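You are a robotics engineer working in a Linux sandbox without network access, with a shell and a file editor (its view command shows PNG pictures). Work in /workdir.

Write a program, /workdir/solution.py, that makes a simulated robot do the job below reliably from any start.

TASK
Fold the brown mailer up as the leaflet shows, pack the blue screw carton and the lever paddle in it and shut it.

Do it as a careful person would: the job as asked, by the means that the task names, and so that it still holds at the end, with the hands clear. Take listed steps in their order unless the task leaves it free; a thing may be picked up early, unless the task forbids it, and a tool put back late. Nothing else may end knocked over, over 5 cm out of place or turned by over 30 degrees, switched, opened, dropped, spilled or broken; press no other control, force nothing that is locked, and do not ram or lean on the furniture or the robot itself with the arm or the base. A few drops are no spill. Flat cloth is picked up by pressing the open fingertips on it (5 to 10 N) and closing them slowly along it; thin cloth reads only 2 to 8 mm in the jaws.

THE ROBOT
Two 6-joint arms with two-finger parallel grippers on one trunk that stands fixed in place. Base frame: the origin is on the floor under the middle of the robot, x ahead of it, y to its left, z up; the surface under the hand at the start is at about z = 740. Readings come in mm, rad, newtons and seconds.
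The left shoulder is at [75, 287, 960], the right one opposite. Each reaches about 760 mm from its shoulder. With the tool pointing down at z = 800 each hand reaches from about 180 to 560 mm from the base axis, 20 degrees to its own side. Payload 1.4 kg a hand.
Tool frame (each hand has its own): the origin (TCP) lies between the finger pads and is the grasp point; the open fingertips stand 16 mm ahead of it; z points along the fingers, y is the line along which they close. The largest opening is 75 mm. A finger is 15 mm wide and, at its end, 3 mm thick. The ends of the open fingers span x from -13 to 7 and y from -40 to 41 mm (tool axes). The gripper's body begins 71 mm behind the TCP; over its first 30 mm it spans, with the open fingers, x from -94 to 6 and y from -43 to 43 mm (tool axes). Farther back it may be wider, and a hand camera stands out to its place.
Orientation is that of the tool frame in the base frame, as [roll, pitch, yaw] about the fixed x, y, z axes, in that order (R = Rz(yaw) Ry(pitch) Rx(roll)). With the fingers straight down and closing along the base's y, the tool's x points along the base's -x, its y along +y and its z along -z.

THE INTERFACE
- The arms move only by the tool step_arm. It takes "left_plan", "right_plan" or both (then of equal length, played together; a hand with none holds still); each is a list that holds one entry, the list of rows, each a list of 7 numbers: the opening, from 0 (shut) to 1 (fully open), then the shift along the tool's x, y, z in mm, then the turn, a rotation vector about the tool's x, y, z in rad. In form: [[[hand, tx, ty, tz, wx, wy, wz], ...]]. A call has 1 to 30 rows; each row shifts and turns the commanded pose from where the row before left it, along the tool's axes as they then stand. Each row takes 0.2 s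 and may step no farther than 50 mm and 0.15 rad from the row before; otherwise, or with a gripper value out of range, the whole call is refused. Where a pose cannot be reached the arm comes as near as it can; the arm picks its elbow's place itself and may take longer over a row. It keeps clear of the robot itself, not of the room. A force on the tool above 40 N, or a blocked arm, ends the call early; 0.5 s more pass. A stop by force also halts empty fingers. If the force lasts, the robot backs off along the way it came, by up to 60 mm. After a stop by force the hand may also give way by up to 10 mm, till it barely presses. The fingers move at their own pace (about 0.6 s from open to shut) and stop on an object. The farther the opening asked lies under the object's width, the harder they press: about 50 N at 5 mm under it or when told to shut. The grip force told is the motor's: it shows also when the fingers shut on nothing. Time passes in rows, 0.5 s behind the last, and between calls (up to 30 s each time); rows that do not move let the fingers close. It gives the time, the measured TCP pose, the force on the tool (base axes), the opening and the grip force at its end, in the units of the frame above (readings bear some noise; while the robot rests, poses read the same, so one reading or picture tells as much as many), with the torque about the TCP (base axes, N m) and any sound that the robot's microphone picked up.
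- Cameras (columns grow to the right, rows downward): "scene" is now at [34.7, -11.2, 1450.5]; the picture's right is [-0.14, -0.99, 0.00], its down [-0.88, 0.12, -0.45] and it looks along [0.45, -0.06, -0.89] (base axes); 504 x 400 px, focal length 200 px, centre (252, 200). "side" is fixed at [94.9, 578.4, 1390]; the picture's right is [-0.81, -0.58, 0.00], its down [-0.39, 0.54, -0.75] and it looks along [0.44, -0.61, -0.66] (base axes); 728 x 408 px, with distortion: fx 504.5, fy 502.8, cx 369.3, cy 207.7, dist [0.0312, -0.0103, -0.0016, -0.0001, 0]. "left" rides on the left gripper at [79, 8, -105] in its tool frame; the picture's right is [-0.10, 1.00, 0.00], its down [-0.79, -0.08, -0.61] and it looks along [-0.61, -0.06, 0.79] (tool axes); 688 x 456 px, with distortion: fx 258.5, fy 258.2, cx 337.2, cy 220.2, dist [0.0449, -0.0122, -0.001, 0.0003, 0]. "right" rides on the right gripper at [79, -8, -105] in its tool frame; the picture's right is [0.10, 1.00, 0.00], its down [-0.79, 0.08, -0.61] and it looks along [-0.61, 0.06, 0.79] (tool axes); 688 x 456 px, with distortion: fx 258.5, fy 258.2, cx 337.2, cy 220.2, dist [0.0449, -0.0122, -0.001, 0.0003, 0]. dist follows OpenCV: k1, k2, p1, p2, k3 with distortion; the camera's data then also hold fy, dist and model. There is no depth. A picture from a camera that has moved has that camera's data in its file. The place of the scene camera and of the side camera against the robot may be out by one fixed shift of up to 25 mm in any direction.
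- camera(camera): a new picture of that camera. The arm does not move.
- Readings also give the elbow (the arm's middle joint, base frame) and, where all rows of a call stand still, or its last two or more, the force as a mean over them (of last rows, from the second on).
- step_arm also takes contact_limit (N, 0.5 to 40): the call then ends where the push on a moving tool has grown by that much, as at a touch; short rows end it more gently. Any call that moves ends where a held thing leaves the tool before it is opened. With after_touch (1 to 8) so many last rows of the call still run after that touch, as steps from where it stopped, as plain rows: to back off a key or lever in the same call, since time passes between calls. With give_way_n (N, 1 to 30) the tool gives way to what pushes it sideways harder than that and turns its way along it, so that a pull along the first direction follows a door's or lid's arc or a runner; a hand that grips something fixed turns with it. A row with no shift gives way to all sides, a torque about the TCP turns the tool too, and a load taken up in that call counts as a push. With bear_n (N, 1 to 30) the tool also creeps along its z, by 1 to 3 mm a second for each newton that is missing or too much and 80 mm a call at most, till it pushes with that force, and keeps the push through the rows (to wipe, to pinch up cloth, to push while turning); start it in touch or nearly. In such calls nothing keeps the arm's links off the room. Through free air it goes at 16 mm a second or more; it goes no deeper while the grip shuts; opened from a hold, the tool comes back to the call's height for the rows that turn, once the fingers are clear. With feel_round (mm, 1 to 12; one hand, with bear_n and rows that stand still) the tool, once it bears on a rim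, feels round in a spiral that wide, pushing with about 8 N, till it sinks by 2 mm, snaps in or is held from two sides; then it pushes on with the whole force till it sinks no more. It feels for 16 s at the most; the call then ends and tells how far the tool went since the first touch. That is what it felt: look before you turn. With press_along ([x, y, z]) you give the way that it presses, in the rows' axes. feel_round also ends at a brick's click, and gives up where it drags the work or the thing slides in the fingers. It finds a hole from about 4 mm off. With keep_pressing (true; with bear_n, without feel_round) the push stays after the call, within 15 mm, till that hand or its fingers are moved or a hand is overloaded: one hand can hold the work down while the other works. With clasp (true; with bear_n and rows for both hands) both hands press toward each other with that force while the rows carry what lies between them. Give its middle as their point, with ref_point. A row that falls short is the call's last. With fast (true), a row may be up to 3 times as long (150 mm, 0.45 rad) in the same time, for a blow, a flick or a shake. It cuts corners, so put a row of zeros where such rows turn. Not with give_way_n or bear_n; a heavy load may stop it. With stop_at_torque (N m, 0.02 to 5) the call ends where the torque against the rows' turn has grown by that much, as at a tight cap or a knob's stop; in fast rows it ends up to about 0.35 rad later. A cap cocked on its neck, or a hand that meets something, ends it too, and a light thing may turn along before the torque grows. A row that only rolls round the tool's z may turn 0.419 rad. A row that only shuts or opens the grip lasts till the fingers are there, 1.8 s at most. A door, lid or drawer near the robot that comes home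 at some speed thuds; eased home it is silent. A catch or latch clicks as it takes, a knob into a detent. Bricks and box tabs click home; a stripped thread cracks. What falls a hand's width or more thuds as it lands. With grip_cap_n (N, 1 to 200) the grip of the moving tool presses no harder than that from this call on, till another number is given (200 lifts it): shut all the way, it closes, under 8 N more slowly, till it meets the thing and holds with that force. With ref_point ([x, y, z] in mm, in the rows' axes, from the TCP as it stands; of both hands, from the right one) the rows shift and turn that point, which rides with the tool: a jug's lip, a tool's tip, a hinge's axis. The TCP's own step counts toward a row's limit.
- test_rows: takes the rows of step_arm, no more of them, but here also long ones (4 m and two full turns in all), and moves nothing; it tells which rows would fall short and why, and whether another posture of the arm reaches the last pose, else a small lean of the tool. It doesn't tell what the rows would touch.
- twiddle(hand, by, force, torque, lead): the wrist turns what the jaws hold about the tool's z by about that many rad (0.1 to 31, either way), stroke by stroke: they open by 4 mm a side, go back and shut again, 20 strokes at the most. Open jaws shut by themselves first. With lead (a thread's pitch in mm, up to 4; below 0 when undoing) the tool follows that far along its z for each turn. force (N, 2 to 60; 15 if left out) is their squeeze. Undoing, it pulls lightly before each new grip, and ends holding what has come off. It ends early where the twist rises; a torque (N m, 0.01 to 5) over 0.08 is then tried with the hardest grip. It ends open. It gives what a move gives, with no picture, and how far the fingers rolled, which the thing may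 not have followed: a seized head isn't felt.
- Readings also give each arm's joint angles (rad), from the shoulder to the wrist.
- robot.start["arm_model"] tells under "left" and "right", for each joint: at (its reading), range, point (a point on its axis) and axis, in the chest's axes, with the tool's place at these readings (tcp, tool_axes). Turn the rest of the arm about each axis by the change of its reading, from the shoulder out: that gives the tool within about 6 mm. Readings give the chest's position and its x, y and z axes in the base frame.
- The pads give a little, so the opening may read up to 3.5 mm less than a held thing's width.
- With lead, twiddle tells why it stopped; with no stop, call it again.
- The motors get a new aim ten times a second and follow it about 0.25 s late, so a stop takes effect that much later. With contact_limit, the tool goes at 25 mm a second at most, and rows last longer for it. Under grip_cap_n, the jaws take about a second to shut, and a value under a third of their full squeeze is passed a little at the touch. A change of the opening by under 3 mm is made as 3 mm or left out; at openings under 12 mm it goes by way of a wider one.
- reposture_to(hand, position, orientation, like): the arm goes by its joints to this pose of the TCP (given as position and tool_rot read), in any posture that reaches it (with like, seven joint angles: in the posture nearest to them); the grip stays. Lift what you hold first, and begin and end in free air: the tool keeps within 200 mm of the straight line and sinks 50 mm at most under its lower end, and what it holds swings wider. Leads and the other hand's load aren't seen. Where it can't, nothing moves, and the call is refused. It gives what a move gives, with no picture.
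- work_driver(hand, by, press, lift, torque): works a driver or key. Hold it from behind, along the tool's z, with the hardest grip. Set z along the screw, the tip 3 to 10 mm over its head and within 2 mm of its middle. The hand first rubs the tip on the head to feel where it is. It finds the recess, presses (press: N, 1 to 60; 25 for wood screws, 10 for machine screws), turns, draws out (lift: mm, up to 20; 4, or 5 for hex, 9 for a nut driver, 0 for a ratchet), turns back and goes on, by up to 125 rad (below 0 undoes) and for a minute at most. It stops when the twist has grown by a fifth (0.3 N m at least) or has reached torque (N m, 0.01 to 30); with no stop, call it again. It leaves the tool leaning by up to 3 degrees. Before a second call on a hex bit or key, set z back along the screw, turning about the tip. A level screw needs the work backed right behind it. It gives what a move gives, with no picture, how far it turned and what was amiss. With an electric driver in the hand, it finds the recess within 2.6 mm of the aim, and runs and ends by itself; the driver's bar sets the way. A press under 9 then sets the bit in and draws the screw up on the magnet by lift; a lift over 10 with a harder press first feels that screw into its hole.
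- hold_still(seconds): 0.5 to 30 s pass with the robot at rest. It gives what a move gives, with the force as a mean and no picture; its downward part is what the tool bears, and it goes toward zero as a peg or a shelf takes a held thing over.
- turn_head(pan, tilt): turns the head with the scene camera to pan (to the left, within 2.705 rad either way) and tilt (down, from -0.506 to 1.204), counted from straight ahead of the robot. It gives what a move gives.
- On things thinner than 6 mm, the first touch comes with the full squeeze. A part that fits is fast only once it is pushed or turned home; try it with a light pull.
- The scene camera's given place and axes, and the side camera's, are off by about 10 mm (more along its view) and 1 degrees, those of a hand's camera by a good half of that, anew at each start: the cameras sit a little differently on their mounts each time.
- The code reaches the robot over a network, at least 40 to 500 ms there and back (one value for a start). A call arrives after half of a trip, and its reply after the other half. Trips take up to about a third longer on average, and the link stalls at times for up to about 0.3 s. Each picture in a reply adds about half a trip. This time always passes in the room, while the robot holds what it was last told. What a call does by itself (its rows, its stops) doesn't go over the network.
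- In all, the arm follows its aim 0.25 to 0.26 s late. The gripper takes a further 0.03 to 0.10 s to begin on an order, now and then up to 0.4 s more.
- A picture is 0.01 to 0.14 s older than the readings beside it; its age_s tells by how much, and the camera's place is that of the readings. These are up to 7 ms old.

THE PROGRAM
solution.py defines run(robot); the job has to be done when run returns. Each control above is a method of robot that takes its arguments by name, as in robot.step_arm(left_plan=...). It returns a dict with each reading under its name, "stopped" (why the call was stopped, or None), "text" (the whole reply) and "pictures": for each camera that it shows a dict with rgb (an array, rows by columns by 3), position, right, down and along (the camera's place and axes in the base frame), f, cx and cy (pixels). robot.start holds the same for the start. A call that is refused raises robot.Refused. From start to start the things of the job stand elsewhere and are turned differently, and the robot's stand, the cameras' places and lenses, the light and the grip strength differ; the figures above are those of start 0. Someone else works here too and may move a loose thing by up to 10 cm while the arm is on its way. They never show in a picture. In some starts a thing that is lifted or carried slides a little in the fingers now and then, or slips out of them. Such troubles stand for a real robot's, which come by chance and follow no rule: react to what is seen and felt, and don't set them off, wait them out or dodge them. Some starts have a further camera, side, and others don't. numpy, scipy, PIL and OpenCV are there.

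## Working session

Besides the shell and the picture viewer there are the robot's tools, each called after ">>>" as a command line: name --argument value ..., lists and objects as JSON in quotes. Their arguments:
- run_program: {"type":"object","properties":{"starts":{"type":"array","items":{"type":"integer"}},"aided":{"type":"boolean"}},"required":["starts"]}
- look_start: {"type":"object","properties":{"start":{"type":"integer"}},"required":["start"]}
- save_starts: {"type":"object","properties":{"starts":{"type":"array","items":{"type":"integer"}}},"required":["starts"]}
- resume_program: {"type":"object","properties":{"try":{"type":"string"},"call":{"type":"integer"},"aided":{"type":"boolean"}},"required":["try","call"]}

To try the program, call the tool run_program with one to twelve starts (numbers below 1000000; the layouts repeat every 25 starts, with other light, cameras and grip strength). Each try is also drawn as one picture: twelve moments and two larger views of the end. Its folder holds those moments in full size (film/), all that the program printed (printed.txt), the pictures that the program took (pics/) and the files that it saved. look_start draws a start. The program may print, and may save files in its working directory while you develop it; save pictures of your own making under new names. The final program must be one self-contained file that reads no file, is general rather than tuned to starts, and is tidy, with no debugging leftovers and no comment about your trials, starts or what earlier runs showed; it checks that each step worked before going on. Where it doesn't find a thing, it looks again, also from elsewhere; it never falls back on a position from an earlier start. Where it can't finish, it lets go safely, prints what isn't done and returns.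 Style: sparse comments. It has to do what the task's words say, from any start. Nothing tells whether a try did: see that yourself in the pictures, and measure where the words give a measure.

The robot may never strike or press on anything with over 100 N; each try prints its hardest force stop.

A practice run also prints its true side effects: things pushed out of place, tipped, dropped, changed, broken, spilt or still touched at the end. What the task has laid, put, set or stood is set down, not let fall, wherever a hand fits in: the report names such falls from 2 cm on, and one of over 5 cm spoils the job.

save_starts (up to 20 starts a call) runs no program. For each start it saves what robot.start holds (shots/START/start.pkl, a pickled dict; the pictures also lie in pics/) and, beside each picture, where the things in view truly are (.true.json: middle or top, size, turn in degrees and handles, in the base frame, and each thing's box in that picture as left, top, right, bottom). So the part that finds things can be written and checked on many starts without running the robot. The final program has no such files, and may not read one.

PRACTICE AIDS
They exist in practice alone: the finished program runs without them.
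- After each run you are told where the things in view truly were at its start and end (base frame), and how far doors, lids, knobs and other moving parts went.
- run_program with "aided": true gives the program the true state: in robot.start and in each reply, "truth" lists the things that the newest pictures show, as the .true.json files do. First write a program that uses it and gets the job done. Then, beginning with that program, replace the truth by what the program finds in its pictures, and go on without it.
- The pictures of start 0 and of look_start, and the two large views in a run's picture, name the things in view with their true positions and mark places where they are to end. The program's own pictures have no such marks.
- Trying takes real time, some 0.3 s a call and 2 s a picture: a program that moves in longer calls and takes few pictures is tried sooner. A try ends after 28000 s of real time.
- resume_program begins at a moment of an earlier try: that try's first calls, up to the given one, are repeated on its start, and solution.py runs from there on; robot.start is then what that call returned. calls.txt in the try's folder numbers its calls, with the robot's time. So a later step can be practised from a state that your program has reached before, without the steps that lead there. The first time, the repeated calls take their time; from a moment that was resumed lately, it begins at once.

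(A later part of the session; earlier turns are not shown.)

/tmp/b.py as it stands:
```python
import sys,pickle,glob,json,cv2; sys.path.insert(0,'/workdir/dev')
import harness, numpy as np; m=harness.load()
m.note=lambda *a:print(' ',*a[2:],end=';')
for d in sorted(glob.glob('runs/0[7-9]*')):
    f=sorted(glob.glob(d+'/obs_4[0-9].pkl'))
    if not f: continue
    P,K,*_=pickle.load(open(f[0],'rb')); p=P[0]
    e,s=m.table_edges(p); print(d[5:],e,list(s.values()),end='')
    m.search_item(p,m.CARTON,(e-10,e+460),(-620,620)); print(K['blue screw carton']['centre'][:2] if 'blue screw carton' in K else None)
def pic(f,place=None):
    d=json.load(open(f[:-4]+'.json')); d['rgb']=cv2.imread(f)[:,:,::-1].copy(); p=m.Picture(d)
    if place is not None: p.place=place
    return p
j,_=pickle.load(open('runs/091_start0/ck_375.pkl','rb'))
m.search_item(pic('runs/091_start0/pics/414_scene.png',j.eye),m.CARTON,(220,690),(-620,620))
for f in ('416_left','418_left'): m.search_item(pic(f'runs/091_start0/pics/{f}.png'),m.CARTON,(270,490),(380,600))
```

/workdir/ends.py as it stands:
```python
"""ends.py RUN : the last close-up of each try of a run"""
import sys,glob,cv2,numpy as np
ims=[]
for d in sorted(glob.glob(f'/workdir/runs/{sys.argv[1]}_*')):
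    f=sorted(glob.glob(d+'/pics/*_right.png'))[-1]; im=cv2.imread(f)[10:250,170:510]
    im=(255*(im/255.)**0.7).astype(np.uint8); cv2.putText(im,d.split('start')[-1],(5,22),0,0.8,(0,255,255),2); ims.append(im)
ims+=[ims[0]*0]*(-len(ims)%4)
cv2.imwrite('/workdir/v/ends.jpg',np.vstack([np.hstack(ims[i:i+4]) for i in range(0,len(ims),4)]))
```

>>> run_program --starts '[104,105,106,107,108,109,110,111,112,113,114,115]' --aided true

```text
start 104: the program ran to its end; ended at 1068 s after 481 calls; force stops 1, the hardest at 40 N; side effects: none; picture: runs/123_start104/film.png
truly, at the start (base frame, mm): brown mailer middle [449.0, -25.0, 741.0], turned -133.0 degrees; blue screw carton middle [421.0, 287.0, 750.0], turned -122.0 degrees; brown mailer inside top [452.0, -28.0, 743.0], turned -133.0 degrees; lever paddle middle [425.0, -332.0, 748.0], turned -180.0 degrees; brown mailer right wall top middle [338.0, -143.0, 741.0], turned to 0.0 degrees (shut 90.0, open 0.0); brown mailer right inner wall middle [314.0, -169.0, 741.0], turned to 0.0 degrees (shut 90.0, open 0.0); brown mailer right outer wall middle [363.0, -117.0, 741.0], turned to -0.0 degrees (shut 90.0, open 0.0); brown mailer right front ear middle [306.0, -49.0, 741.0], turned to -0.0 degrees (shut 90.0, open 0.0); brown mailer right back ear middle [434.0, -169.0, 741.0], turned to 0.0 degrees (shut 90.0, open 0.0); brown mailer front wall middle [384.0, 36.0, 741.0], turned to 0.0 degrees (shut 90.0, open 0.0); brown mailer left front ear middle [464.0, 119.0, 741.0], turned to -0.0 degrees (shut 90.0, open 0.0); brown mailer back wall middle [514.0, -86.0, 741.0], turned to -0.0 degrees (shut 90.0, open 0.0); brown mailer right lid wing middle [505.0, -223.0, 741.0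], turned to 0.0 degrees (shut 90.0, open 0.0); brown mailer left outer wall middle [535.0, 67.0, 741.0], turned to -0.0 degrees (shut 90.0, open 0.0); brown mailer lid middle [577.0, -146.0, 741.0], turned to -0.0 degrees (shut 90.0, open 0.0); brown mailer left wall top middle [560.0, 93.0, 741.0], turned to 0.0 degrees (shut 90.0, open 0.0)
truly, at the end (base frame, mm): brown mailer middle [493.0, -18.0, 741.0], turned -86.0 degrees; blue screw carton middle [502.0, 19.0, 753.0], turned -180.0 degrees; brown mailer inside top [497.0, -18.0, 743.0], turned -86.0 degrees; lever paddle middle [499.0, -53.0, 751.0], turned -179.0 degrees; brown mailer right front ear middle [467.0, -110.0, 773.0], turned to 89.5 degrees (shut 90.0, open 0.0); brown mailer right wall top middle [499.0, -108.0, 807.0], turned to 83.6 degrees (shut 90.0, open 0.0); brown mailer right outer wall middle [499.0, -111.0, 774.0], turned to 89.6 degrees (shut 90.0, open 0.0)
truly, parts that move: brown mailer right wall top turns from 90 (shut) to 0 (open) degrees: 0 at the start, 0 to 85 on the way, 83.6 at the end; brown mailer right inner wall turns from 90 (shut) to 0 (open) degrees: 0 at the start, -0.1 to 113.3 on the way, 95.7 at the end; brown mailer right outer wall turns from 90 (shut) to 0 (open) degrees: -0 at the start, -0.1 to 90.4 on the way, 89.6 at the end; brown mailer right front ear turns from 90 (shut) to 0 (open) degrees: -0 at the start, -68.8 to 151.7 on the way, 89.5 at the end; brown mailer right back ear turns from 90 (shut) to 0 (open) degrees: 0 at the start, -29.1 to 164.7 on the way, 89.5 at the end; brown mailer front wall turns from 90 (shut) to 0 (open) degrees: 0 at the start, 0 to 158.2 on the way, 89.3 at the end; brown mailer left front ear turns from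 90 (shut) to 0 (open) degrees: -0 at the start, -62.5 to 154.6 on the way, 89.5 at the end; brown mailer back wall turns from 90 (shut) to 0 (open) degrees: -0 at the start, -0 to 147.4 on the way, 90.9 at the end

start 105: the program ran to its end; ended at 962 s after 479 calls; force stops 1, the hardest at 40 N; side effects: none; picture: runs/123_start105/film.png
truly, at the start (base frame, mm): brown mailer middle [333.0, 52.0, 741.0], turned -64.0 degrees; blue screw carton middle [320.0, 394.0, 750.0], turned 158.0 degrees; brown mailer inside top [336.0, 54.0, 743.0], turned -64.0 degrees; lever paddle middle [400.0, -252.0, 748.0], turned 44.0 degrees; brown mailer left back ear middle [361.0, 194.0, 741.0], turned to 0.0 degrees (shut 90.0, open 0.0); brown mailer right front ear middle [305.0, -90.0, 741.0], turned to -0.0 degrees (shut 90.0, open 0.0); brown mailer front wall middle [253.0, 13.0, 741.0], turned to 0.0 degrees (shut 90.0, open 0.0); brown mailer left outer wall middle [277.0, 165.0, 741.0], turned to -0.0 degrees (shut 90.0, open 0.0); brown mailer left wall top middle [261.0, 197.0, 741.0], turned to 0.0 degrees (shut 90.0, open 0.0); brown mailer left lid wing middle [444.0, 225.0, 741.0], turned to 0.0 degrees (shut 90.0, open 0.0); brown mailer right outer wall middle [388.0, -61.0, 741.0], turned to -0.0 degrees (shut 90.0, open 0.0); brown mailer back wall middle [413.0, 91.0, 741.0], turned to -0.0 degrees (shut 90.0, open 0.0); brown mailer left inner wall middle [246.0, 229.0, 741.0], turned to 0.0 degrees (shut 90.0, open 0.0); brown mailer right wall top middle [404.0, -94.0, 741.0], turned to 0.0 degrees (shut 90.0, open 0.0); brown mailer lid middle [491.0, 129.0, 741.0], turned to -0.0 degrees (shut 90.0, open 0.0);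 brown mailer right inner wall middle [419.0, -125.0, 741.0], turned to 0.0 degrees (shut 90.0, open 0.0)
truly, at the end (base frame, mm): brown mailer middle [486.0, -14.0, 741.0], turned -86.0 degrees; blue screw carton middle [484.0, 20.0, 753.0], turned -177.0 degrees; lever paddle middle [492.0, -43.0, 751.0], turned 0.0 degrees; brown mailer right front ear middle [461.0, -106.0, 773.0], turned to 89.5 degrees (shut 90.0, open 0.0); brown mailer right wall top middle [492.0, -104.0, 807.0], turned to 81.4 degrees (shut 90.0, open 0.0); brown mailer right outer wall middle [493.0, -107.0, 774.0], turned to 89.6 degrees (shut 90.0, open 0.0)
truly, parts that move: brown mailer left back ear turns from 90 (shut) to 0 (open) degrees: 0 at the start, -29.1 to 170.7 on the way, 89.5 at the end; brown mailer right front ear turns from 90 (shut) to 0 (open) degrees: -0 at the start, -61.3 to 155.3 on the way, 89.5 at the end; brown mailer front wall turns from 90 (shut) to 0 (open) degrees: 0 at the start, 0 to 157.9 on the way, 89.3 at the end; brown mailer left outer wall turns from 90 (shut) to 0 (open) degrees: -0 at the start, -0.4 to 90.6 on the way, 89.6 at the end; brown mailer left wall top turns from 90 (shut) to 0 (open) degrees: 0 at the start, -0.2 to 99 on the way, 89.6 at the end; brown mailer left lid wing turns from 90 (shut) to 0 (open) degrees: 0 at the start, -1.1 to 172 on the way, 103.2 at the end; brown mailer right outer wall turns from 90 (shut) to 0 (open) degrees: -0 at the start, -0.1 to 90.4 on the way, 89.6 at the end; brown mailer back wall turns from 90 (shut) to 0 (open) degrees: -0 at the start, -0 to 147.4 on the way, 90.9 at the end

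start 106: the program ran to its end; ended at 906 s after 496 calls; force stops 2, the hardest at 41 N; side effects: none; picture: runs/123_start106/film.png
truly, at the start (base frame, mm): brown mailer middle [440.0, 163.0, 741.0], turned 141.0 degrees; blue screw carton middle [615.0, 385.0, 750.0], turned 148.0 degrees; brown mailer inside top [437.0, 160.0, 743.0], turned 141.0 degrees; lever paddle middle [486.0, -238.0, 748.0], turned 71.0 degrees; brown mailer tuck flap middle [275.0, -38.0, 741.0], turned to -0.0 degrees (shut 90.0, open 0.0); brown mailer lid middle [328.0, 26.0, 741.0], turned to -0.0 degrees (shut 90.0, open 0.0); brown mailer left lid wing middle [410.0, -41.0, 741.0], turned to 0.0 degrees (shut 90.0, open 0.0); brown mailer right lid wing middle [246.0, 94.0, 741.0], turned to -0.0 degrees (shut 90.0, open 0.0); brown mailer back wall middle [383.0, 94.0, 741.0], turned to -0.0 degrees (shut 90.0, open 0.0); brown mailer left back ear middle [473.0, 22.0, 741.0], turned to 0.0 degrees (shut 90.0, open 0.0); brown mailer right back ear middle [295.0, 168.0, 741.0], turned to -0.0 degrees (shut 90.0, open 0.0); brown mailer right inner wall middle [287.0, 288.0, 741.0], turned to -0.0 degrees (shut 90.0, open 0.0); brown mailer right front ear middle [406.0, 304.0, 741.0], turned to -0.0 degrees (shut 90.0, open 0.0); brown mailer right wall top middle [315.0, 266.0, 741.0], turned to -0.0 degrees (shut 90.0, open 0.0); brown mailer left outer wall middle [537.0, 83.0, 741.0], turned to -0.0 degrees (shut 90.0, open 0.0); brown mailer right outer wall middle [342.0, 243.0, 741.0], turned to -0.0 degrees (shut 90.0, open 0.0)
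truly, at the end (base frame, mm): brown mailer middle [482.0, -15.0, 741.0], turned -86.0 degrees; blue screw carton middle [484.0, 19.0, 753.0], turned -174.0 degrees; brown mailer inside top [486.0, -14.0, 743.0], turned -86.0 degrees; lever paddle middle [490.0, -50.0, 751.0], turned 2.0 degrees; brown mailer right front ear middle [456.0, -107.0, 773.0], turned to 89.5 degrees (shut 90.0, open 0.0); brown mailer right wall top middle [488.0, -105.0, 807.0], turned to 89.3 degrees (shut 90.0, open 0.0)
truly, parts that move: brown mailer tuck flap turns from 90 (shut) to 0 (open) degrees: -0 at the start, -0 to 124 on the way, 88.1 at the end; brown mailer lid turns from 90 (shut) to 0 (open) degrees: -0 at the start, -44.7 to 91.5 on the way, 91.5 at the end; brown mailer left lid wing turns from 90 (shut) to 0 (open) degrees: 0 at the start, -0.7 to 172 on the way, 103.2 at the end; brown mailer right lid wing turns from 90 (shut) to 0 (open) degrees: -0 at the start, -0.7 to 172 on the way, 103.1 at the end; brown mailer back wall turns from 90 (shut) to 0 (open) degrees: -0 at the start, -0 to 149.4 on the way, 90.9 at the end; brown mailer left back ear turns from 90 (shut) to 0 (open) degrees: 0 at the start, -37.5 to 172 on the way, 89.5 at the end; brown mailer right back ear turns from 90 (shut) to 0 (open) degrees: -0 at the start, -37.5 to 167.6 on the way, 89.5 at the end; brown mailer right inner wall turns from 90 (shut) to 0 (open) degrees: -0 at the start, -0.1 to 109.1 on the way, 90 at the end

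start 107: the program ran to its end; ended at 925 s after 477 calls; force stops 1, the hardest at 40 N; side effects: none; picture: runs/123_start107/film.png
truly, at the start (base frame, mm): brown mailer middle [423.0, -167.0, 741.0], turned -25.0 degrees; blue screw carton middle [339.0, 257.0, 750.0], turned 139.0 degrees; brown mailer inside top [425.0, -163.0, 743.0], turned -25.0 degrees; lever paddle middle [400.0, -535.0, 748.0], turned 35.0 degrees; brown mailer left back ear middle [355.0, -39.0, 741.0], turned to 0.0 degrees (shut 90.0, open 0.0); brown mailer left inner wall middle [244.0, -84.0, 741.0], turned to -0.0 degrees (shut 90.0, open 0.0); brown mailer left wall top middle [276.0, -99.0, 741.0], turned to -0.0 degrees (shut 90.0, open 0.0); brown mailer left lid wing middle [401.0, 38.0, 741.0], turned to 0.0 degrees (shut 90.0, open 0.0); brown mailer left outer wall middle [309.0, -114.0, 741.0], turned to -0.0 degrees (shut 90.0, open 0.0); brown mailer back wall middle [461.0, -86.0, 741.0], turned to -0.0 degrees (shut 90.0, open 0.0); brown mailer left front ear middle [282.0, -198.0, 741.0], turned to -0.0 degrees (shut 90.0, open 0.0); brown mailer lid middle [497.0, -7.0, 741.0], turned to -0.0 degrees (shut 90.0, open 0.0); brown mailer tuck flap middle [532.0, 69.0, 741.0], turned to -0.0 degrees (shut 90.0, open 0.0); brown mailer front wall middle [386.0, -247.0, 741.0], turned to 0.0 degrees (shut 90.0, open 0.0); brown mailer right lid wing middle [593.0, -51.0, 741.0], turned to 0.0 degrees (shut 90.0, open 0.0); brown mailer right back ear middle [564.0, -135.0, 741.0], turned to 0.0 degrees (shut 90.0, open 0.0)
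truly, at the end (base frame, mm): brown mailer middle [482.0, -8.0, 741.0], turned -86.0 degrees; blue screw carton middle [483.0, 26.0, 753.0], turned -175.0 degrees; brown mailer inside top [486.0, -7.0, 743.0], turned -86.0 degrees; lever paddle middle [495.0, -42.0, 751.0], turned 5.0 degrees; brown mailer right front ear middle [458.0, -100.0, 773.0], turned to 89.5 degrees (shut 90.0, open 0.0); brown mailer right wall top middle [489.0, -97.0, 807.0], turned to 83.4 degrees (shut 90.0, open 0.0)
truly, parts that move: brown mailer left back ear turns from 90 (shut) to 0 (open) degrees: 0 at the start, -27.9 to 170.4 on the way, 89.5 at the end; brown mailer left inner wall turns from 90 (shut) to 0 (open) degrees: -0 at the start, -0 to 110.9 on the way, 91.2 at the end; brown mailer left wall top turns from 90 (shut) to 0 (open) degrees: -0 at the start, -0 to 88.4 on the way, 88.2 at the end; brown mailer left lid wing turns from 90 (shut) to 0 (open) degrees: 0 at the start, -1 to 172 on the way, 103.2 at the end; brown mailer left outer wall turns from 90 (shut) to 0 (open) degrees: -0 at the start, -0.2 to 90.7 on the way, 89.6 at the end; brown mailer back wall turns from 90 (shut) to 0 (open) degrees: -0 at the start, -0 to 147.1 on the way, 90.9 at the end; brown mailer left front ear turns from 90 (shut) to 0 (open) degrees: -0 at the start, -69.3 to 154 on the way, 89.5 at the end; brown mailer lid turns from 90 (shut) to 0 (open) degrees: -0 at the start, -43.2 to 91.5 on the way, 91.5 at the end

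start 108: the program ran to its end; ended at 1046 s after 490 calls; force stops 1, the hardest at 40 N; side effects: none; picture: runs/123_start108/film.png
truly, at the start (base frame, mm): brown mailer middle [426.0, -13.0, 741.0], turned -79.0 degrees; blue screw carton middle [332.0, 430.0, 750.0], turned -137.0 degrees; brown mailer inside top [430.0, -12.0, 743.0], turned -79.0 degrees; lever paddle middle [528.0, -310.0, 748.0], turned -148.0 degrees; brown mailer left inner wall middle [388.0, 180.0, 741.0], turned to 0.0 degrees (shut 90.0, open 0.0); brown mailer left wall top middle [395.0, 146.0, 741.0], turned to 0.0 degrees (shut 90.0, open 0.0); brown mailer left outer wall middle [402.0, 111.0, 741.0], turned to -0.0 degrees (shut 90.0, open 0.0); brown mailer left front ear middle [318.0, 83.0, 741.0], turned to -0.0 degrees (shut 90.0, open 0.0); brown mailer left back ear middle [490.0, 116.0, 741.0], turned to 0.0 degrees (shut 90.0, open 0.0); brown mailer front wall middle [339.0, -30.0, 741.0], turned to 0.0 degrees (shut 90.0, open 0.0); brown mailer left lid wing middle [579.0, 124.0, 741.0], turned to 0.0 degrees (shut 90.0, open 0.0); brown mailer back wall middle [513.0, 4.0, 741.0], turned to -0.0 degrees (shut 90.0, open 0.0); brown mailer lid middle [599.0, 20.0, 741.0], turned to -0.0 degrees (shut 90.0, open 0.0); brown mailer right inner wall middle [463.0, -207.0, 741.0], turned to 0.0 degrees (shut 90.0, open 0.0); brown mailer right front ear middle [361.0, -143.0, 741.0], turned to -0.0 degrees (shut 90.0, open 0.0); brown mailer right wall top middle [456.0, -172.0, 741.0], turned to 0.0 degrees (shut 90.0, open 0.0)
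truly, at the end (base frame, mm): brown mailer middle [492.0, -22.0, 741.0], turned -86.0 degrees; blue screw carton middle [492.0, 6.0, 753.0], turned -179.0 degrees; brown mailer right front ear middle [466.0, -113.0, 773.0], turned to 89.5 degrees (shut 90.0, open 0.0); brown mailer right wall top middle [497.0, -112.0, 807.0], turned to 79.8 degrees (shut 90.0, open 0.0); brown mailer right outer wall middle [498.0, -115.0, 774.0], turned to 89.7 degrees (shut 90.0, open 0.0); brown mailer right inner wall middle [497.0, -108.0, 776.0], turned to 99.4 degrees (shut 90.0, open 0.0)
truly, parts that move: brown mailer left inner wall turns from 90 (shut) to 0 (open) degrees: 0 at the start, -0.1 to 112.6 on the way, 89.5 at the end; brown mailer left wall top turns from 90 (shut) to 0 (open) degrees: 0 at the start, -1.1 to 90.3 on the way, 89.9 at the end; brown mailer left outer wall turns from 90 (shut) to 0 (open) degrees: -0 at the start, -0.3 to 90.7 on the way, 89.6 at the end; brown mailer left front ear turns from 90 (shut) to 0 (open) degrees: -0 at the start, -68.9 to 155.4 on the way, 89.5 at the end; brown mailer left back ear turns from 90 (shut) to 0 (open) degrees: 0 at the start, -29.3 to 169.4 on the way, 89.5 at the end; brown mailer front wall turns from 90 (shut) to 0 (open) degrees: 0 at the start, 0 to 158.3 on the way, 89.3 at the end; brown mailer left lid wing turns from 90 (shut) to 0 (open) degrees: 0 at the start, -0.9 to 172 on the way, 103.2 at the end; brown mailer back wall turns from 90 (shut) to 0 (open) degrees: -0 at the start, -0 to 147.5 on the way, 90.9 at the end

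start 109: the program ran to its end; ended at 1168 s after 549 calls; force stops 0; side effects: none; picture: runs/123_start109/film.png
truly, at the start (base frame, mm): brown mailer middle [405.0, -69.0, 741.0], turned 178.0 degrees; blue screw carton middle [424.0, 200.0, 750.0], turned -14.0 degrees; brown mailer inside top [405.0, -73.0, 743.0], turned 178.0 degrees; lever paddle middle [269.0, -423.0, 748.0], turned -164.0 degrees; brown mailer right front ear middle [293.0, 23.0, 741.0], turned to -0.0 degrees (shut 90.0, open 0.0); brown mailer right outer wall middle [279.0, -65.0, 741.0], turned to -0.0 degrees (shut 90.0, open 0.0); brown mailer right wall top middle [243.0, -63.0, 741.0], turned to -0.0 degrees (shut 90.0, open 0.0); brown mailer right lid wing middle [293.0, -242.0, 741.0], turned to 0.0 degrees (shut 90.0, open 0.0); brown mailer right inner wall middle [208.0, -62.0, 741.0], turned to -0.0 degrees (shut 90.0, open 0.0); brown mailer front wall middle [408.0, 20.0, 741.0], turned to 0.0 degrees (shut 90.0, open 0.0); brown mailer lid middle [399.0, -245.0, 741.0], turned to -0.0 degrees (shut 90.0, open 0.0); brown mailer right back ear middle [287.0, -153.0, 741.0], turned to 0.0 degrees (shut 90.0, open 0.0); brown mailer tuck flap middle [396.0, -329.0, 741.0], turned to -0.0 degrees (shut 90.0, open 0.0); brown mailer back wall middle [402.0, -158.0, 741.0], turned to -0.0 degrees (shut 90.0, open 0.0); brown mailer left lid wing middle [505.0, -249.0, 741.0], turned to 0.0 degrees (shut 90.0, open 0.0); brown mailer left front ear middle [523.0, 15.0, 741.0], turned to -0.0 degrees (shut 90.0, open 0.0)
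truly, at the end (base frame, mm): brown mailer middle [494.0, -6.0, 741.0], turned -84.0 degrees; blue screw carton middle [491.0, 29.0, 753.0], turned 9.0 degrees; brown mailer inside top [498.0, -6.0, 743.0], turned -84.0 degrees; lever paddle middle [506.0, -42.0, 751.0], turned -177.0 degrees; brown mailer right front ear middle [472.0, -99.0, 773.0], turned to 89.5 degrees (shut 90.0, open 0.0); brown mailer right wall top middle [504.0, -96.0, 807.0], turned to 83.6 degrees (shut 90.0, open 0.0)
truly, parts that move: brown mailer right front ear turns from 90 (shut) to 0 (open) degrees: -0 at the start, -72.9 to 152.8 on the way, 89.5 at the end; brown mailer right outer wall turns from 90 (shut) to 0 (open) degrees: -0 at the start, -0.1 to 90.4 on the way, 89.6 at the end; brown mailer right wall top turns from 90 (shut) to 0 (open) degrees: -0 at the start, -0 to 85.3 on the way, 83.6 at the end; brown mailer right lid wing turns from 90 (shut) to 0 (open) degrees: 0 at the start, -0.1 to 172 on the way, 103.1 at the end; brown mailer right inner wall turns from 90 (shut) to 0 (open) degrees: -0 at the start, -0 to 113.8 on the way, 95.7 at the end; brown mailer front wall turns from 90 (shut) to 0 (open) degrees: 0 at the start, 0 to 159.5 on the way, 89.3 at the end; brown mailer lid turns from 90 (shut) to 0 (open) degrees: -0 at the start, -42.7 to 91.5 on the way, 91.5 at the end; brown mailer right back ear turns from 90 (shut) to 0 (open) degrees: 0 at the start, -31.5 to 164.9 on the way, 89.5 at the end

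start 110: the program ran to its end; ended at 862 s after 498 calls; force stops 2, the hardest at 42 N; side effects: none; picture: runs/123_start110/film.png
truly, at the start (base frame, mm): brown mailer middle [544.0, -71.0, 741.0], turned 136.0 degrees; blue screw carton middle [516.0, 201.0, 750.0], turned 173.0 degrees; brown mailer inside top [541.0, -74.0, 743.0], turned 136.0 degrees; lever paddle middle [454.0, -538.0, 748.0], turned -157.0 degrees; brown mailer tuck flap middle [363.0, -258.0, 741.0], turned to -0.0 degrees (shut 90.0, open 0.0); brown mailer left lid wing middle [497.0, -272.0, 741.0], turned to 0.0 degrees (shut 90.0, open 0.0)
truly, at the end (base frame, mm): brown mailer middle [485.0, -19.0, 741.0], turned -85.0 degrees; blue screw carton middle [482.0, 15.0, 753.0], turned -175.0 degrees; brown mailer inside top [489.0, -19.0, 743.0], turned -85.0 degrees; lever paddle middle [490.0, -58.0, 751.0], turned -177.0 degrees; brown mailer right front ear middle [462.0, -112.0, 773.0], turned to 89.5 degrees (shut 90.0, open 0.0); brown mailer right wall top middle [493.0, -109.0, 807.0], turned to 83.9 degrees (shut 90.0, open 0.0)
truly, parts that move: brown mailer tuck flap turns from 90 (shut) to 0 (open) degrees: -0 at the start, -0 to 127.8 on the way, 88.1 at the end; brown mailer left lid wing turns from 90 (shut) to 0 (open) degrees: 0 at the start, -0.1 to 172 on the way, 103.2 at the end; brown mailer lid turns from 90 (shut) to 0 (open) degrees: -0 at the start, -40.8 to 91.5 on the way, 91.5 at the end; brown mailer right lid wing turns from 90 (shut) to 0 (open) degrees: 0 at the start, -0.9 to 172 on the way, 103.2 at the end; brown mailer left back ear turns from 90 (shut) to 0 (open) degrees: 0 at the start, -27.9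 to 170.8 on the way, 89.5 at the end; brown mailer back wall turns from 90 (shut) to 0 (open) degrees: -0 at the start, -0 to 147 on the way, 90.9 at the end; brown mailer right wall top turns from 90 (shut) to 0 (open) degrees: 0 at the start, 0 to 85.3 on the way, 83.9 at the end; brown mailer right outer wall turns from 90 (shut) to 0 (open) degrees: -0 at the start, -0.4 to 90.4 on the way, 89.6 at the end

start 111: the program ran to its end; ended at 862 s after 472 calls; force stops 0; side effects: none; picture: runs/123_start111/film.png
truly, at the start (base frame, mm): brown mailer middle [441.0, 53.0, 741.0], turned -54.0 degrees; blue screw carton middle [494.0, 451.0, 750.0], turned -24.0 degrees; brown mailer inside top [445.0, 55.0, 743.0], turned -54.0 degrees; lever paddle middle [436.0, -191.0, 748.0], turned -34.0 degrees; brown mailer left inner wall middle [325.0, 211.0, 741.0], turned to -0.0 degrees (shut 90.0, open 0.0); brown mailer left wall top middle [345.0, 183.0, 741.0], turned to -0.0 degrees (shut 90.0, open 0.0); brown mailer left outer wall middle [367.0, 154.0, 741.0], turned to -0.0 degrees (shut 90.0, open 0.0); brown mailer left back ear middle [444.0, 197.0, 741.0], turned to 0.0 degrees (shut 90.0, open 0.0); brown mailer left front ear middle [303.0, 93.0, 741.0], turned to -0.0 degrees (shut 90.0, open 0.0); brown mailer front wall middle [370.0, 0.0, 741.0], turned to 0.0 degrees (shut 90.0, open 0.0); brown mailer left lid wing middle [521.0, 243.0, 741.0], turned to 0.0 degrees (shut 90.0, open 0.0); brown mailer back wall middle [513.0, 105.0, 741.0], turned to -0.0 degrees (shut 90.0, open 0.0); brown mailer right front ear middle [439.0, -92.0, 741.0], turned to -0.0 degrees (shut 90.0, open 0.0); brown mailer lid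 middle [584.0, 157.0, 741.0], turned to -0.0 degrees (shut 90.0, open 0.0); brown mailer right outer wall middle [516.0, -49.0, 741.0], turned to -0.0 degrees (shut 90.0, open 0.0); brown mailer right wall top middle [537.0, -78.0, 741.0], turned to 0.0 degrees (shut 90.0, open 0.0)
truly, at the end (base frame, mm): brown mailer middle [478.0, -3.0, 741.0], turned -83.0 degrees; blue screw carton middle [474.0, 31.0, 753.0], turned 9.0 degrees; brown mailer inside top [482.0, -2.0, 743.0], turned -83.0 degrees; lever paddle middle [489.0, -35.0, 751.0], turned 7.0 degrees; brown mailer right front ear middle [457.0, -96.0, 773.0], turned to 89.5 degrees (shut 90.0, open 0.0); brown mailer left wall top middle [467.0, 87.0, 807.0], turned to 89.6 degrees (shut 90.0, open 0.0); brown mailer right wall top middle [488.0, -92.0, 807.0], turned to 88.2 degrees (shut 90.0, open 0.0); brown mailer left front ear middle [435.0, 83.0, 773.0], turned to 89.5 degrees (shut 90.0, open 0.0)
truly, parts that move: brown mailer left inner wall turns from 90 (shut) to 0 (open) degrees: -0 at the start, -0.1 to 111 on the way, 89.8 at the end; brown mailer left wall top turns from 90 (shut) to 0 (open) degrees: -0 at the start, -0.1 to 99.2 on the way, 89.6 at the end; brown mailer left outer wall turns from 90 (shut) to 0 (open) degrees: -0 at the start, -0.4 to 90.5 on the way, 89.6 at the end; brown mailer left back ear turns from 90 (shut) to 0 (open) degrees: 0 at the start, -34.4 to 172 on the way, 89.5 at the end; brown mailer left front ear turns from 90 (shut) to 0 (open) degrees: -0 at the start, -67.7 to 154.8 on the way, 89.5 at the end; brown mailer front wall turns from 90 (shut) to 0 (open) degrees: 0 at the start, 0 to 157.9 on the way, 89.3 at the end; brown mailer left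 lid wing turns from 90 (shut) to 0 (open) degrees: 0 at the start, -1.2 to 172 on the way, 103.2 at the end; brown mailer back wall turns from 90 (shut) to 0 (open) degrees: -0 at the start, -0.1 to 148.6 on the way, 90.9 at the end

start 112: the program ran to its end; ended at 976 s after 501 calls; force stops 0; side effects: none; picture: runs/123_start112/film.png
truly, at the start (base frame, mm): brown mailer middle [435.0, 82.0, 741.0], turned -103.0 degrees; blue screw carton middle [395.0, 345.0, 750.0], turned -47.0 degrees; brown mailer inside top [439.0, 81.0, 743.0], turned -103.0 degrees; lever paddle middle [666.0, -159.0, 748.0], turned -92.0 degrees; brown mailer left front ear middle [376.0, 214.0, 741.0], turned to -0.0 degrees (shut 90.0, open 0.0); brown mailer right inner wall middle [389.0, -110.0, 741.0], turned to 0.0 degrees (shut 90.0, open 0.0); brown mailer left inner wall middle [480.0, 274.0, 741.0], turned to 0.0 degrees (shut 90.0, open 0.0); brown mailer left wall top middle [472.0, 239.0, 741.0], turned to 0.0 degrees (shut 90.0, open 0.0)
truly, at the end (base frame, mm): brown mailer middle [489.0, -31.0, 741.0], turned -88.0 degrees; blue screw carton middle [488.0, 5.0, 753.0], turned 3.0 degrees; brown mailer inside top [493.0, -31.0, 743.0], turned -88.0 degrees; lever paddle middle [493.0, -67.0, 751.0], turned -177.0 degrees; brown mailer right front ear middle [460.0, -123.0, 773.0], turned to 89.5 degrees (shut 90.0, open 0.0); brown mailer right wall top middle [492.0, -122.0, 807.0], turned to 89.3 degrees (shut 90.0, open 0.0); brown mailer right outer wall middle [492.0, -125.0, 774.0], turned to 89.6 degrees (shut 90.0, open 0.0); brown mailer right inner wall middle [491.0, -118.0, 775.0], turned to 90.1 degrees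 (shut 90.0, open 0.0)
truly, parts that move: brown mailer left front ear turns from 90 (shut) to 0 (open) degrees: -0 at the start, -62 to 155.3 on the way, 89.5 at the end; brown mailer right inner wall turns from 90 (shut) to 0 (open) degrees: 0 at the start, 0 to 113.3 on the way, 90.1 at the end; brown mailer left inner wall turns from 90 (shut) to 0 (open) degrees: 0 at the start, 0 to 111.2 on the way, 89 at the end; brown mailer left wall top turns from 90 (shut) to 0 (open) degrees: 0 at the start, -1.4 to 99 on the way, 90.3 at the end; brown mailer left outer wall turns from 90 (shut) to 0 (open) degrees: -0 at the start, -0.5 to 90.5 on the way, 89.6 at the end; brown mailer front wall turns from 90 (shut) to 0 (open) degrees: 0 at the start, 0 to 158.1 on the way, 89.3 at the end; brown mailer left back ear turns from 90 (shut) to 0 (open) degrees: 0 at the start, -31.1 to 170.5 on the way, 89.5 at the end; brown mailer back wall turns from 90 (shut) to 0 (open) degrees: -0 at the start, -0 to 147.9 on the way, 90.9 at the end

start 113: the program ran to its end; ended at 1280 s after 600 calls; force stops 0; side effects: none; picture: runs/123_start113/film.png
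truly, at the start (base frame, mm): brown mailer middle [447.0, -45.0, 741.0], turned -145.0 degrees; blue screw carton middle [396.0, 209.0, 750.0], turned 31.0 degrees; brown mailer inside top [449.0, -48.0, 743.0], turned -145.0 degrees; lever paddle middle [280.0, -260.0, 748.0], turned -26.0 degrees; brown mailer right back ear middle [403.0, -183.0, 741.0], turned to 0.0 degrees (shut 90.0, open 0.0); brown mailer right wall top middle [314.0, -139.0, 741.0], turned to 0.0 degrees (shut 90.0, open 0.0); brown mailer right outer wall middle [344.0, -118.0, 741.0], turned to -0.0 degrees (shut 90.0, open 0.0); brown mailer right inner wall middle [286.0, -159.0, 741.0], turned to 0.0 degrees (shut 90.0, open 0.0); brown mailer front wall middle [395.0, 27.0, 741.0], turned to 0.0 degrees (shut 90.0, open 0.0); brown mailer right lid wing middle [462.0, -251.0, 741.0], turned to 0.0 degrees (shut 90.0, open 0.0); brown mailer right front ear middle [302.0, -40.0, 741.0], turned to -0.0 degrees (shut 90.0, open 0.0); brown mailer back wall middle [498.0, -118.0, 741.0], turned to -0.0 degrees (shut 90.0, open 0.0); brown mailer left front ear middle [490.0, 93.0, 741.0], turned to -0.0 degrees (shut 90.0, open 0.0); brown mailer lid middle [548.0, -189.0, 741.0], turned to 0.0 degrees (shut 90.0, open 0.0); brown mailer left outer wall middle [549.0, 28.0, 741.0], turned to -0.0 degrees (shut 90.0, open 0.0); brown mailer tuck flap middle [597.0, -258.0, 741.0], turned to -0.0 degrees (shut 90.0, open 0.0)
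truly, at the end (base frame, mm): brown mailer middle [479.0, -22.0, 741.0], turned -87.0 degrees; blue screw carton middle [482.0, 9.0, 753.0], turned 4.0 degrees; brown mailer inside top [483.0, -22.0, 743.0], turned -87.0 degrees; lever paddle middle [489.0, -56.0, 751.0], turned 1.0 degrees; brown mailer right front ear middle [452.0, -114.0, 773.0], turned to 89.5 degrees (shut 90.0, open 0.0); brown mailer right wall top middle [484.0, -113.0, 807.0], turned to 84.0 degrees (shut 90.0, open 0.0); brown mailer right outer wall middle [484.0, -116.0, 774.0], turned to 89.6 degrees (shut 90.0, open 0.0)
truly, parts that move: brown mailer right back ear turns from 90 (shut) to 0 (open) degrees: 0 at the start, -27.9 to 164.2 on the way, 89.5 at the end; brown mailer right wall top turns from 90 (shut) to 0 (open) degrees: 0 at the start, -0.1 to 85.6 on the way, 84 at the end; brown mailer right outer wall turns from 90 (shut) to 0 (open) degrees: -0 at the start, -0.1 to 90.4 on the way, 89.6 at the end; brown mailer right inner wall turns from 90 (shut) to 0 (open) degrees: 0 at the start, -0.2 to 107 on the way, 95.3 at the end; brown mailer front wall turns from 90 (shut) to 0 (open) degrees: 0 at the start, 0 to 157.7 on the way, 89.3 at the end; brown mailer right lid wing turns from 90 (shut) to 0 (open) degrees: 0 at the start, -1 to 172 on the way, 103.2 at the end; brown mailer right front ear turns from 90 (shut) to 0 (open) degrees: -0 at the start, -67.2 to 156 on the way, 89.5 at the end; brown mailer back wall turns from 90 (shut) to 0 (open) degrees: -0 at the start, -0 to 147.1 on the way, 90.9 at the end

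start 114: the program ran to its end; ended at 945 s after 483 calls; force stops 0; side effects: none; picture: runs/123_start114/film.png
truly, at the start (base frame, mm): brown mailer middle [422.0, 19.0, 741.0], turned -109.0 degrees; blue screw carton middle [329.0, 334.0, 750.0], turned 147.0 degrees; brown mailer inside top [425.0, 18.0, 743.0], turned -109.0 degrees; lever paddle middle [480.0, -321.0, 748.0], turned 10.0 degrees; brown mailer right front ear middle [301.0, -60.0, 741.0], turned to -0.0 degrees (shut 90.0, open 0.0); brown mailer right wall top middle [368.0, -134.0, 741.0], turned to 0.0 degrees (shut 90.0, open 0.0); brown mailer right outer wall middle [380.0, -100.0, 741.0], turned to -0.0 degrees (shut 90.0, open 0.0); brown mailer right inner wall middle [356.0, -167.0, 741.0], turned to 0.0 degrees (shut 90.0, open 0.0); brown mailer front wall middle [338.0, 49.0, 741.0], turned to 0.0 degrees (shut 90.0, open 0.0); brown mailer left front ear middle [377.0, 157.0, 741.0], turned to -0.0 degrees (shut 90.0, open 0.0); brown mailer right back ear middle [466.0, -119.0, 741.0], turned to 0.0 degrees (shut 90.0, open 0.0); brown mailer left outer wall middle [464.0, 138.0, 741.0], turned to -0.0 degrees (shut 90.0, open 0.0); brown mailer left wall top middle [476.0, 172.0, 741.0], turned to 0.0 degrees (shut 90.0, open 0.0); brown mailer left inner wall middle [487.0, 205.0, 741.0], turned to 0.0 degrees (shut 90.0, open 0.0); brown mailer back wall middle [506.0, -11.0, 741.0], turned to -0.0 degrees (shut 90.0, open 0.0); brown mailer left back ear middle [543.0, 98.0, 741.0], turned to 0.0 degrees (shut 90.0, open 0.0)
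truly, at the end (base frame, mm): brown mailer middle [478.0, -19.0, 741.0], turned -88.0 degrees; blue screw carton middle [473.0, 14.0, 753.0], turned -174.0 degrees; brown mailer inside top [481.0, -19.0, 743.0], turned -88.0 degrees; lever paddle middle [480.0, -55.0, 751.0], turned 0.0 degrees; brown mailer right front ear middle [449.0, -110.0, 773.0], turned to 89.5 degrees (shut 90.0, open 0.0); brown mailer right wall top middle [481.0, -109.0, 807.0], turned to 85.6 degrees (shut 90.0, open 0.0); brown mailer right outer wall middle [481.0, -112.0, 774.0], turned to 89.6 degrees (shut 90.0, open 0.0); brown mailer right inner wall middle [481.0, -105.0, 775.0], turned to 93.7 degrees (shut 90.0, open 0.0)
truly, parts that move: brown mailer right front ear turns from 90 (shut) to 0 (open) degrees: -0 at the start, -66.2 to 154.5 on the way, 89.5 at the end; brown mailer right wall top turns from 90 (shut) to 0 (open) degrees: 0 at the start, -0.4 to 87.1 on the way, 85.6 at the end; brown mailer right outer wall turns from 90 (shut) to 0 (open) degrees: -0 at the start, -0.1 to 90.4 on the way, 89.6 at the end; brown mailer right inner wall turns from 90 (shut) to 0 (open) degrees: 0 at the start, 0 to 113 on the way, 93.7 at the end; brown mailer front wall turns from 90 (shut) to 0 (open) degrees: 0 at the start, 0 to 157.4 on the way, 89.3 at the end; brown mailer left front ear turns from 90 (shut) to 0 (open) degrees: -0 at the start, -59.3 to 156.1 on the way, 89.5 at the end; brown mailer right back ear turns from 90 (shut) to 0 (open) degrees: 0 at the start, -31.4 to 166.6 on the way, 89.5 at the end; brown mailer left outer wall turns from 90 (shut) to 0 (open) degrees: -0 at the start, -0.3 to 90.6 on the way, 89.6 at the end

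start 115: the program ran to its end; ended at 1061 s after 495 calls; force stops 1, the hardest at 40 N; side effects: none; picture: runs/123_start115/film.png
truly, at the start (base frame, mm): brown mailer middle [395.0, 48.0, 741.0], turned -56.0 degrees; blue screw carton middle [311.0, 351.0, 750.0], turned -17.0 degrees; brown mailer inside top [398.0, 50.0, 743.0], turned -56.0 degrees; lever paddle middle [519.0, -405.0, 748.0], turned 100.0 degrees; brown mailer left wall top middle [303.0, 182.0, 741.0], turned to 0.0 degrees (shut 90.0, open 0.0); brown mailer left outer wall middle [323.0, 152.0, 741.0], turned to -0.0 degrees (shut 90.0, open 0.0); brown mailer left inner wall middle [283.0, 211.0, 741.0], turned to 0.0 degrees (shut 90.0, open 0.0); brown mailer left front ear middle [257.0, 93.0, 741.0], turned to -0.0 degrees (shut 90.0, open 0.0); brown mailer left back ear middle [402.0, 193.0, 741.0], turned to 0.0 degrees (shut 90.0, open 0.0); brown mailer front wall middle [321.0, -2.0, 741.0], turned to 0.0 degrees (shut 90.0, open 0.0); brown mailer back wall middle [468.0, 99.0, 741.0], turned to -0.0 degrees (shut 90.0, open 0.0); brown mailer left lid wing middle [480.0, 235.0, 741.0], turned to 0.0 degrees (shut 90.0, open 0.0); brown mailer lid middle [540.0, 148.0, 741.0], turned to -0.0 degrees (shut 90.0, open 0.0); brown mailer right front ear middle [387.0, -96.0, 741.0], turned to -0.0 degrees (shut 90.0, open 0.0); brown mailer right outer wall middle [466.0, -56.0, 741.0], turned to -0.0 degrees (shut 90.0, open 0.0); brown mailer right back ear middle [532.0, 3.0, 741.0], turned to 0.0 degrees (shut 90.0, open 0.0)
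truly, at the end (base frame, mm): brown mailer middle [474.0, -13.0, 741.0], turned -85.0 degrees; blue screw carton middle [469.0, 19.0, 753.0], turned 6.0 degrees; brown mailer inside top [478.0, -13.0, 743.0], turned -85.0 degrees; brown mailer right front ear middle [450.0, -105.0, 773.0], turned to 89.5 degrees (shut 90.0, open 0.0); brown mailer right wall top middle [481.0, -103.0, 807.0], turned to 89.5 degrees (shut 90.0, open 0.0)
truly, parts that move: brown mailer left wall top turns from 90 (shut) to 0 (open) degrees: 0 at the start, -0.2 to 99.2 on the way, 89.3 at the end; brown mailer left outer wall turns from 90 (shut) to 0 (open) degrees: -0 at the start, -0.3 to 90.5 on the way, 89.6 at the end; brown mailer left inner wall turns from 90 (shut) to 0 (open) degrees: 0 at the start, -0.6 to 105.7 on the way, 90 at the end; brown mailer left front ear turns from 90 (shut) to 0 (open) degrees: -0 at the start, -67 to 156.1 on the way, 89.5 at the end; brown mailer left back ear turns from 90 (shut) to 0 (open) degrees: 0 at the start, -31.9 to 172 on the way, 89.5 at the end; brown mailer front wall turns from 90 (shut) to 0 (open) degrees: 0 at the start, 0 to 157.6 on the way, 89.3 at the end; brown mailer back wall turns from 90 (shut) to 0 (open) degrees: -0 at the start, -0 to 148.1 on the way, 90.9 at the end; brown mailer left lid wing turns from 90 (shut) to 0 (open) degrees: 0 at the start, -0.9 to 172 on the way, 103.2 at the end
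```

```bash
cd /workdir; python b.py 12 | cut -c1-330; python ends.py 123
```

```text
123_start110 [2@161 45] [3@182 46] [4@205 28] [5@251 81 -20] [6@289 91 81] [7@318 87 78] [8@387 89 84 66 85] [9@457 87 83 63 85] [10@580 85 94 90 F2] [11@665 89 91 90 84] [12@693] [13@726] [14@818 172 103 70 42] [15@862 92 88 103 103]
123_start111 [2@153 33] [3@176 48] [4@202 27] [5@247 82 -23] [6@287 91 82] [7@315 88 77] [8@385 90 83 70 79] [9@456 87 82 61 87] [10@562 89 90 90] [11@648 90 90 90 88] [12@681] [13@713] [14@813 172 103 68 43] [15@862 92 88 103 103]
123_start107 
  FAILED move the screw carton aside the jaws missed the screw carton
 [0.0@135 x2] [2@180 46] [3@202 47] [4@230 29] [5@279 81 -21] [6@321 92 81] [7@350 88 78] [8@425 89 81 67 80 F1] [9@502 87 83 66 86] [10@620 84 95 90] [11@706 88 91 90 84] [12@742] [13@777] [14@882 172 103 64 43] [15@925 92 88 103 103]
123_start114 
  FAILED move the screw carton aside the jaws missed the screw carton
 [0.0@134 x2] [2@216 45] [3@238 48] [4@264 24] [5@313 82 -21] [6@355 92 82] [7@385 87 80] [8@455 90 84 70 81] [9@523 88 82 63 86] [10@639 86 93 90] [11@727 88 91 90 86] [12@760] [13@795] [14@898 172 103 68 42] [15@945 92 88 103 103]
123_start106 [2@163 43 F1] [3@186 50] [4@214 28] [5@262 83 -22] [6@303 92 83] [7@332 88 80] [8@406 91 84 72 83] [9@478 88 82 65 86] [10@588 90 89 90] [11@687 90 90 90 90 F1] [12@721] [13@758] [14@862 172 103 67 42] [15@906 92 88 103 103]
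123_start105 [2@195 42 F1] [3@220 48] [4@247 29] [5@297 82 -21] [6@341 92 82] [7@372 88 79] [8@448 89 85 68 89] [9@528 86 83 68 83] [10@646 82 97 90] [11@728 90 90 90 82] [12@767] [13@803] [14@912 172 103 65 42] [15@962 92 88 103 103]
123_start112 
  FAILED move the screw carton aside the hand has lost its load
 [0.0@113 x2] [2@220 46] [3@243 47] [4@270 29] [5@319 82 -22] [6@361 91 82] [7@391 89 74] [8@467 89 84 69 89] [9@538 86 84 66 81] [10@654 90 89 90] [11@751 90 89 90 90] [12@784] [13@817] [14@929 172 103 67 42] [15@975 92 88 103 103]
123_start108 [2@214 47 F1] [3@242 48] [4@270 29] [5@322 82 -21] [6@366 91 82] [7@397 89 80] [8@471 89 83 68 85] [9@546 86 85 62 83] [10@670 81 98 90] [11@762 90 89 90 80] [12@800] 
  FAILED pack the lever paddle the hand has lost its load
 [13@871 x2] [14@1000 172 103 69 42] [15@1046 92 88 103 103]
123_start104 [2@209 45] [3@233 48] [4@262 29] [5@317 83 -22] [6@364 92 83] [7@396 88 79] [8@480 90 84 68 87] [9@567 87 84 67 80] [10@724 85 94 90 F1] [11@815 89 90 90 84] [12@856] [13@895] [14@1019 172 103 69 42] [15@1067 92 88 103 103]
123_start115 [2@176 42] [3@200 49] [4@235 29 F1] [5@289 83 -23] [6@335 92 83] [7@366 90 81] [8@443 92 84 67 86] [9@518 90 85 64 83] [10@670 90 89 90] [11@810 89 90 90 90] [12@850] [13@895] [14@1012 172 103 66 42] [15@1061 92 88 103 103]
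123_start109 [2@280 42 x2] [3@305 49] [4@337 30] [5@390 83 -22] [6@438 93 83] [7@471 86 79] [8@555 91 87 70 86] [9@641 87 83 67 88] [10@769 85 94 90] [11@863 88 91 90 84] 
  FAILED pack the screw carton the hand has lost its load
 [12@940 x2] [13@978] [14@1109 172 103 67 42] [15@1168 92 88 103 103]
123_start113 
  FAILED move the lever paddle aside the jaws missed the lever paddle
 [0.2@189 x2] [2@244 44] [3@268 47] [4@302 21] [5@357 83 -21] [6@404 92 83] [7@436 87 79] [8@522 92 83 66 87] [9@609 88 84 64 85] [10@766 86 94 90] 
  FAILED roll the left side the side flap stays flat
 [11@1026 90 90 90 84 x2] [12@1069] [13@1109] [14@1229 172 103 69 42] [15@1280 92 88 103 103]
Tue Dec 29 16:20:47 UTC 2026
```

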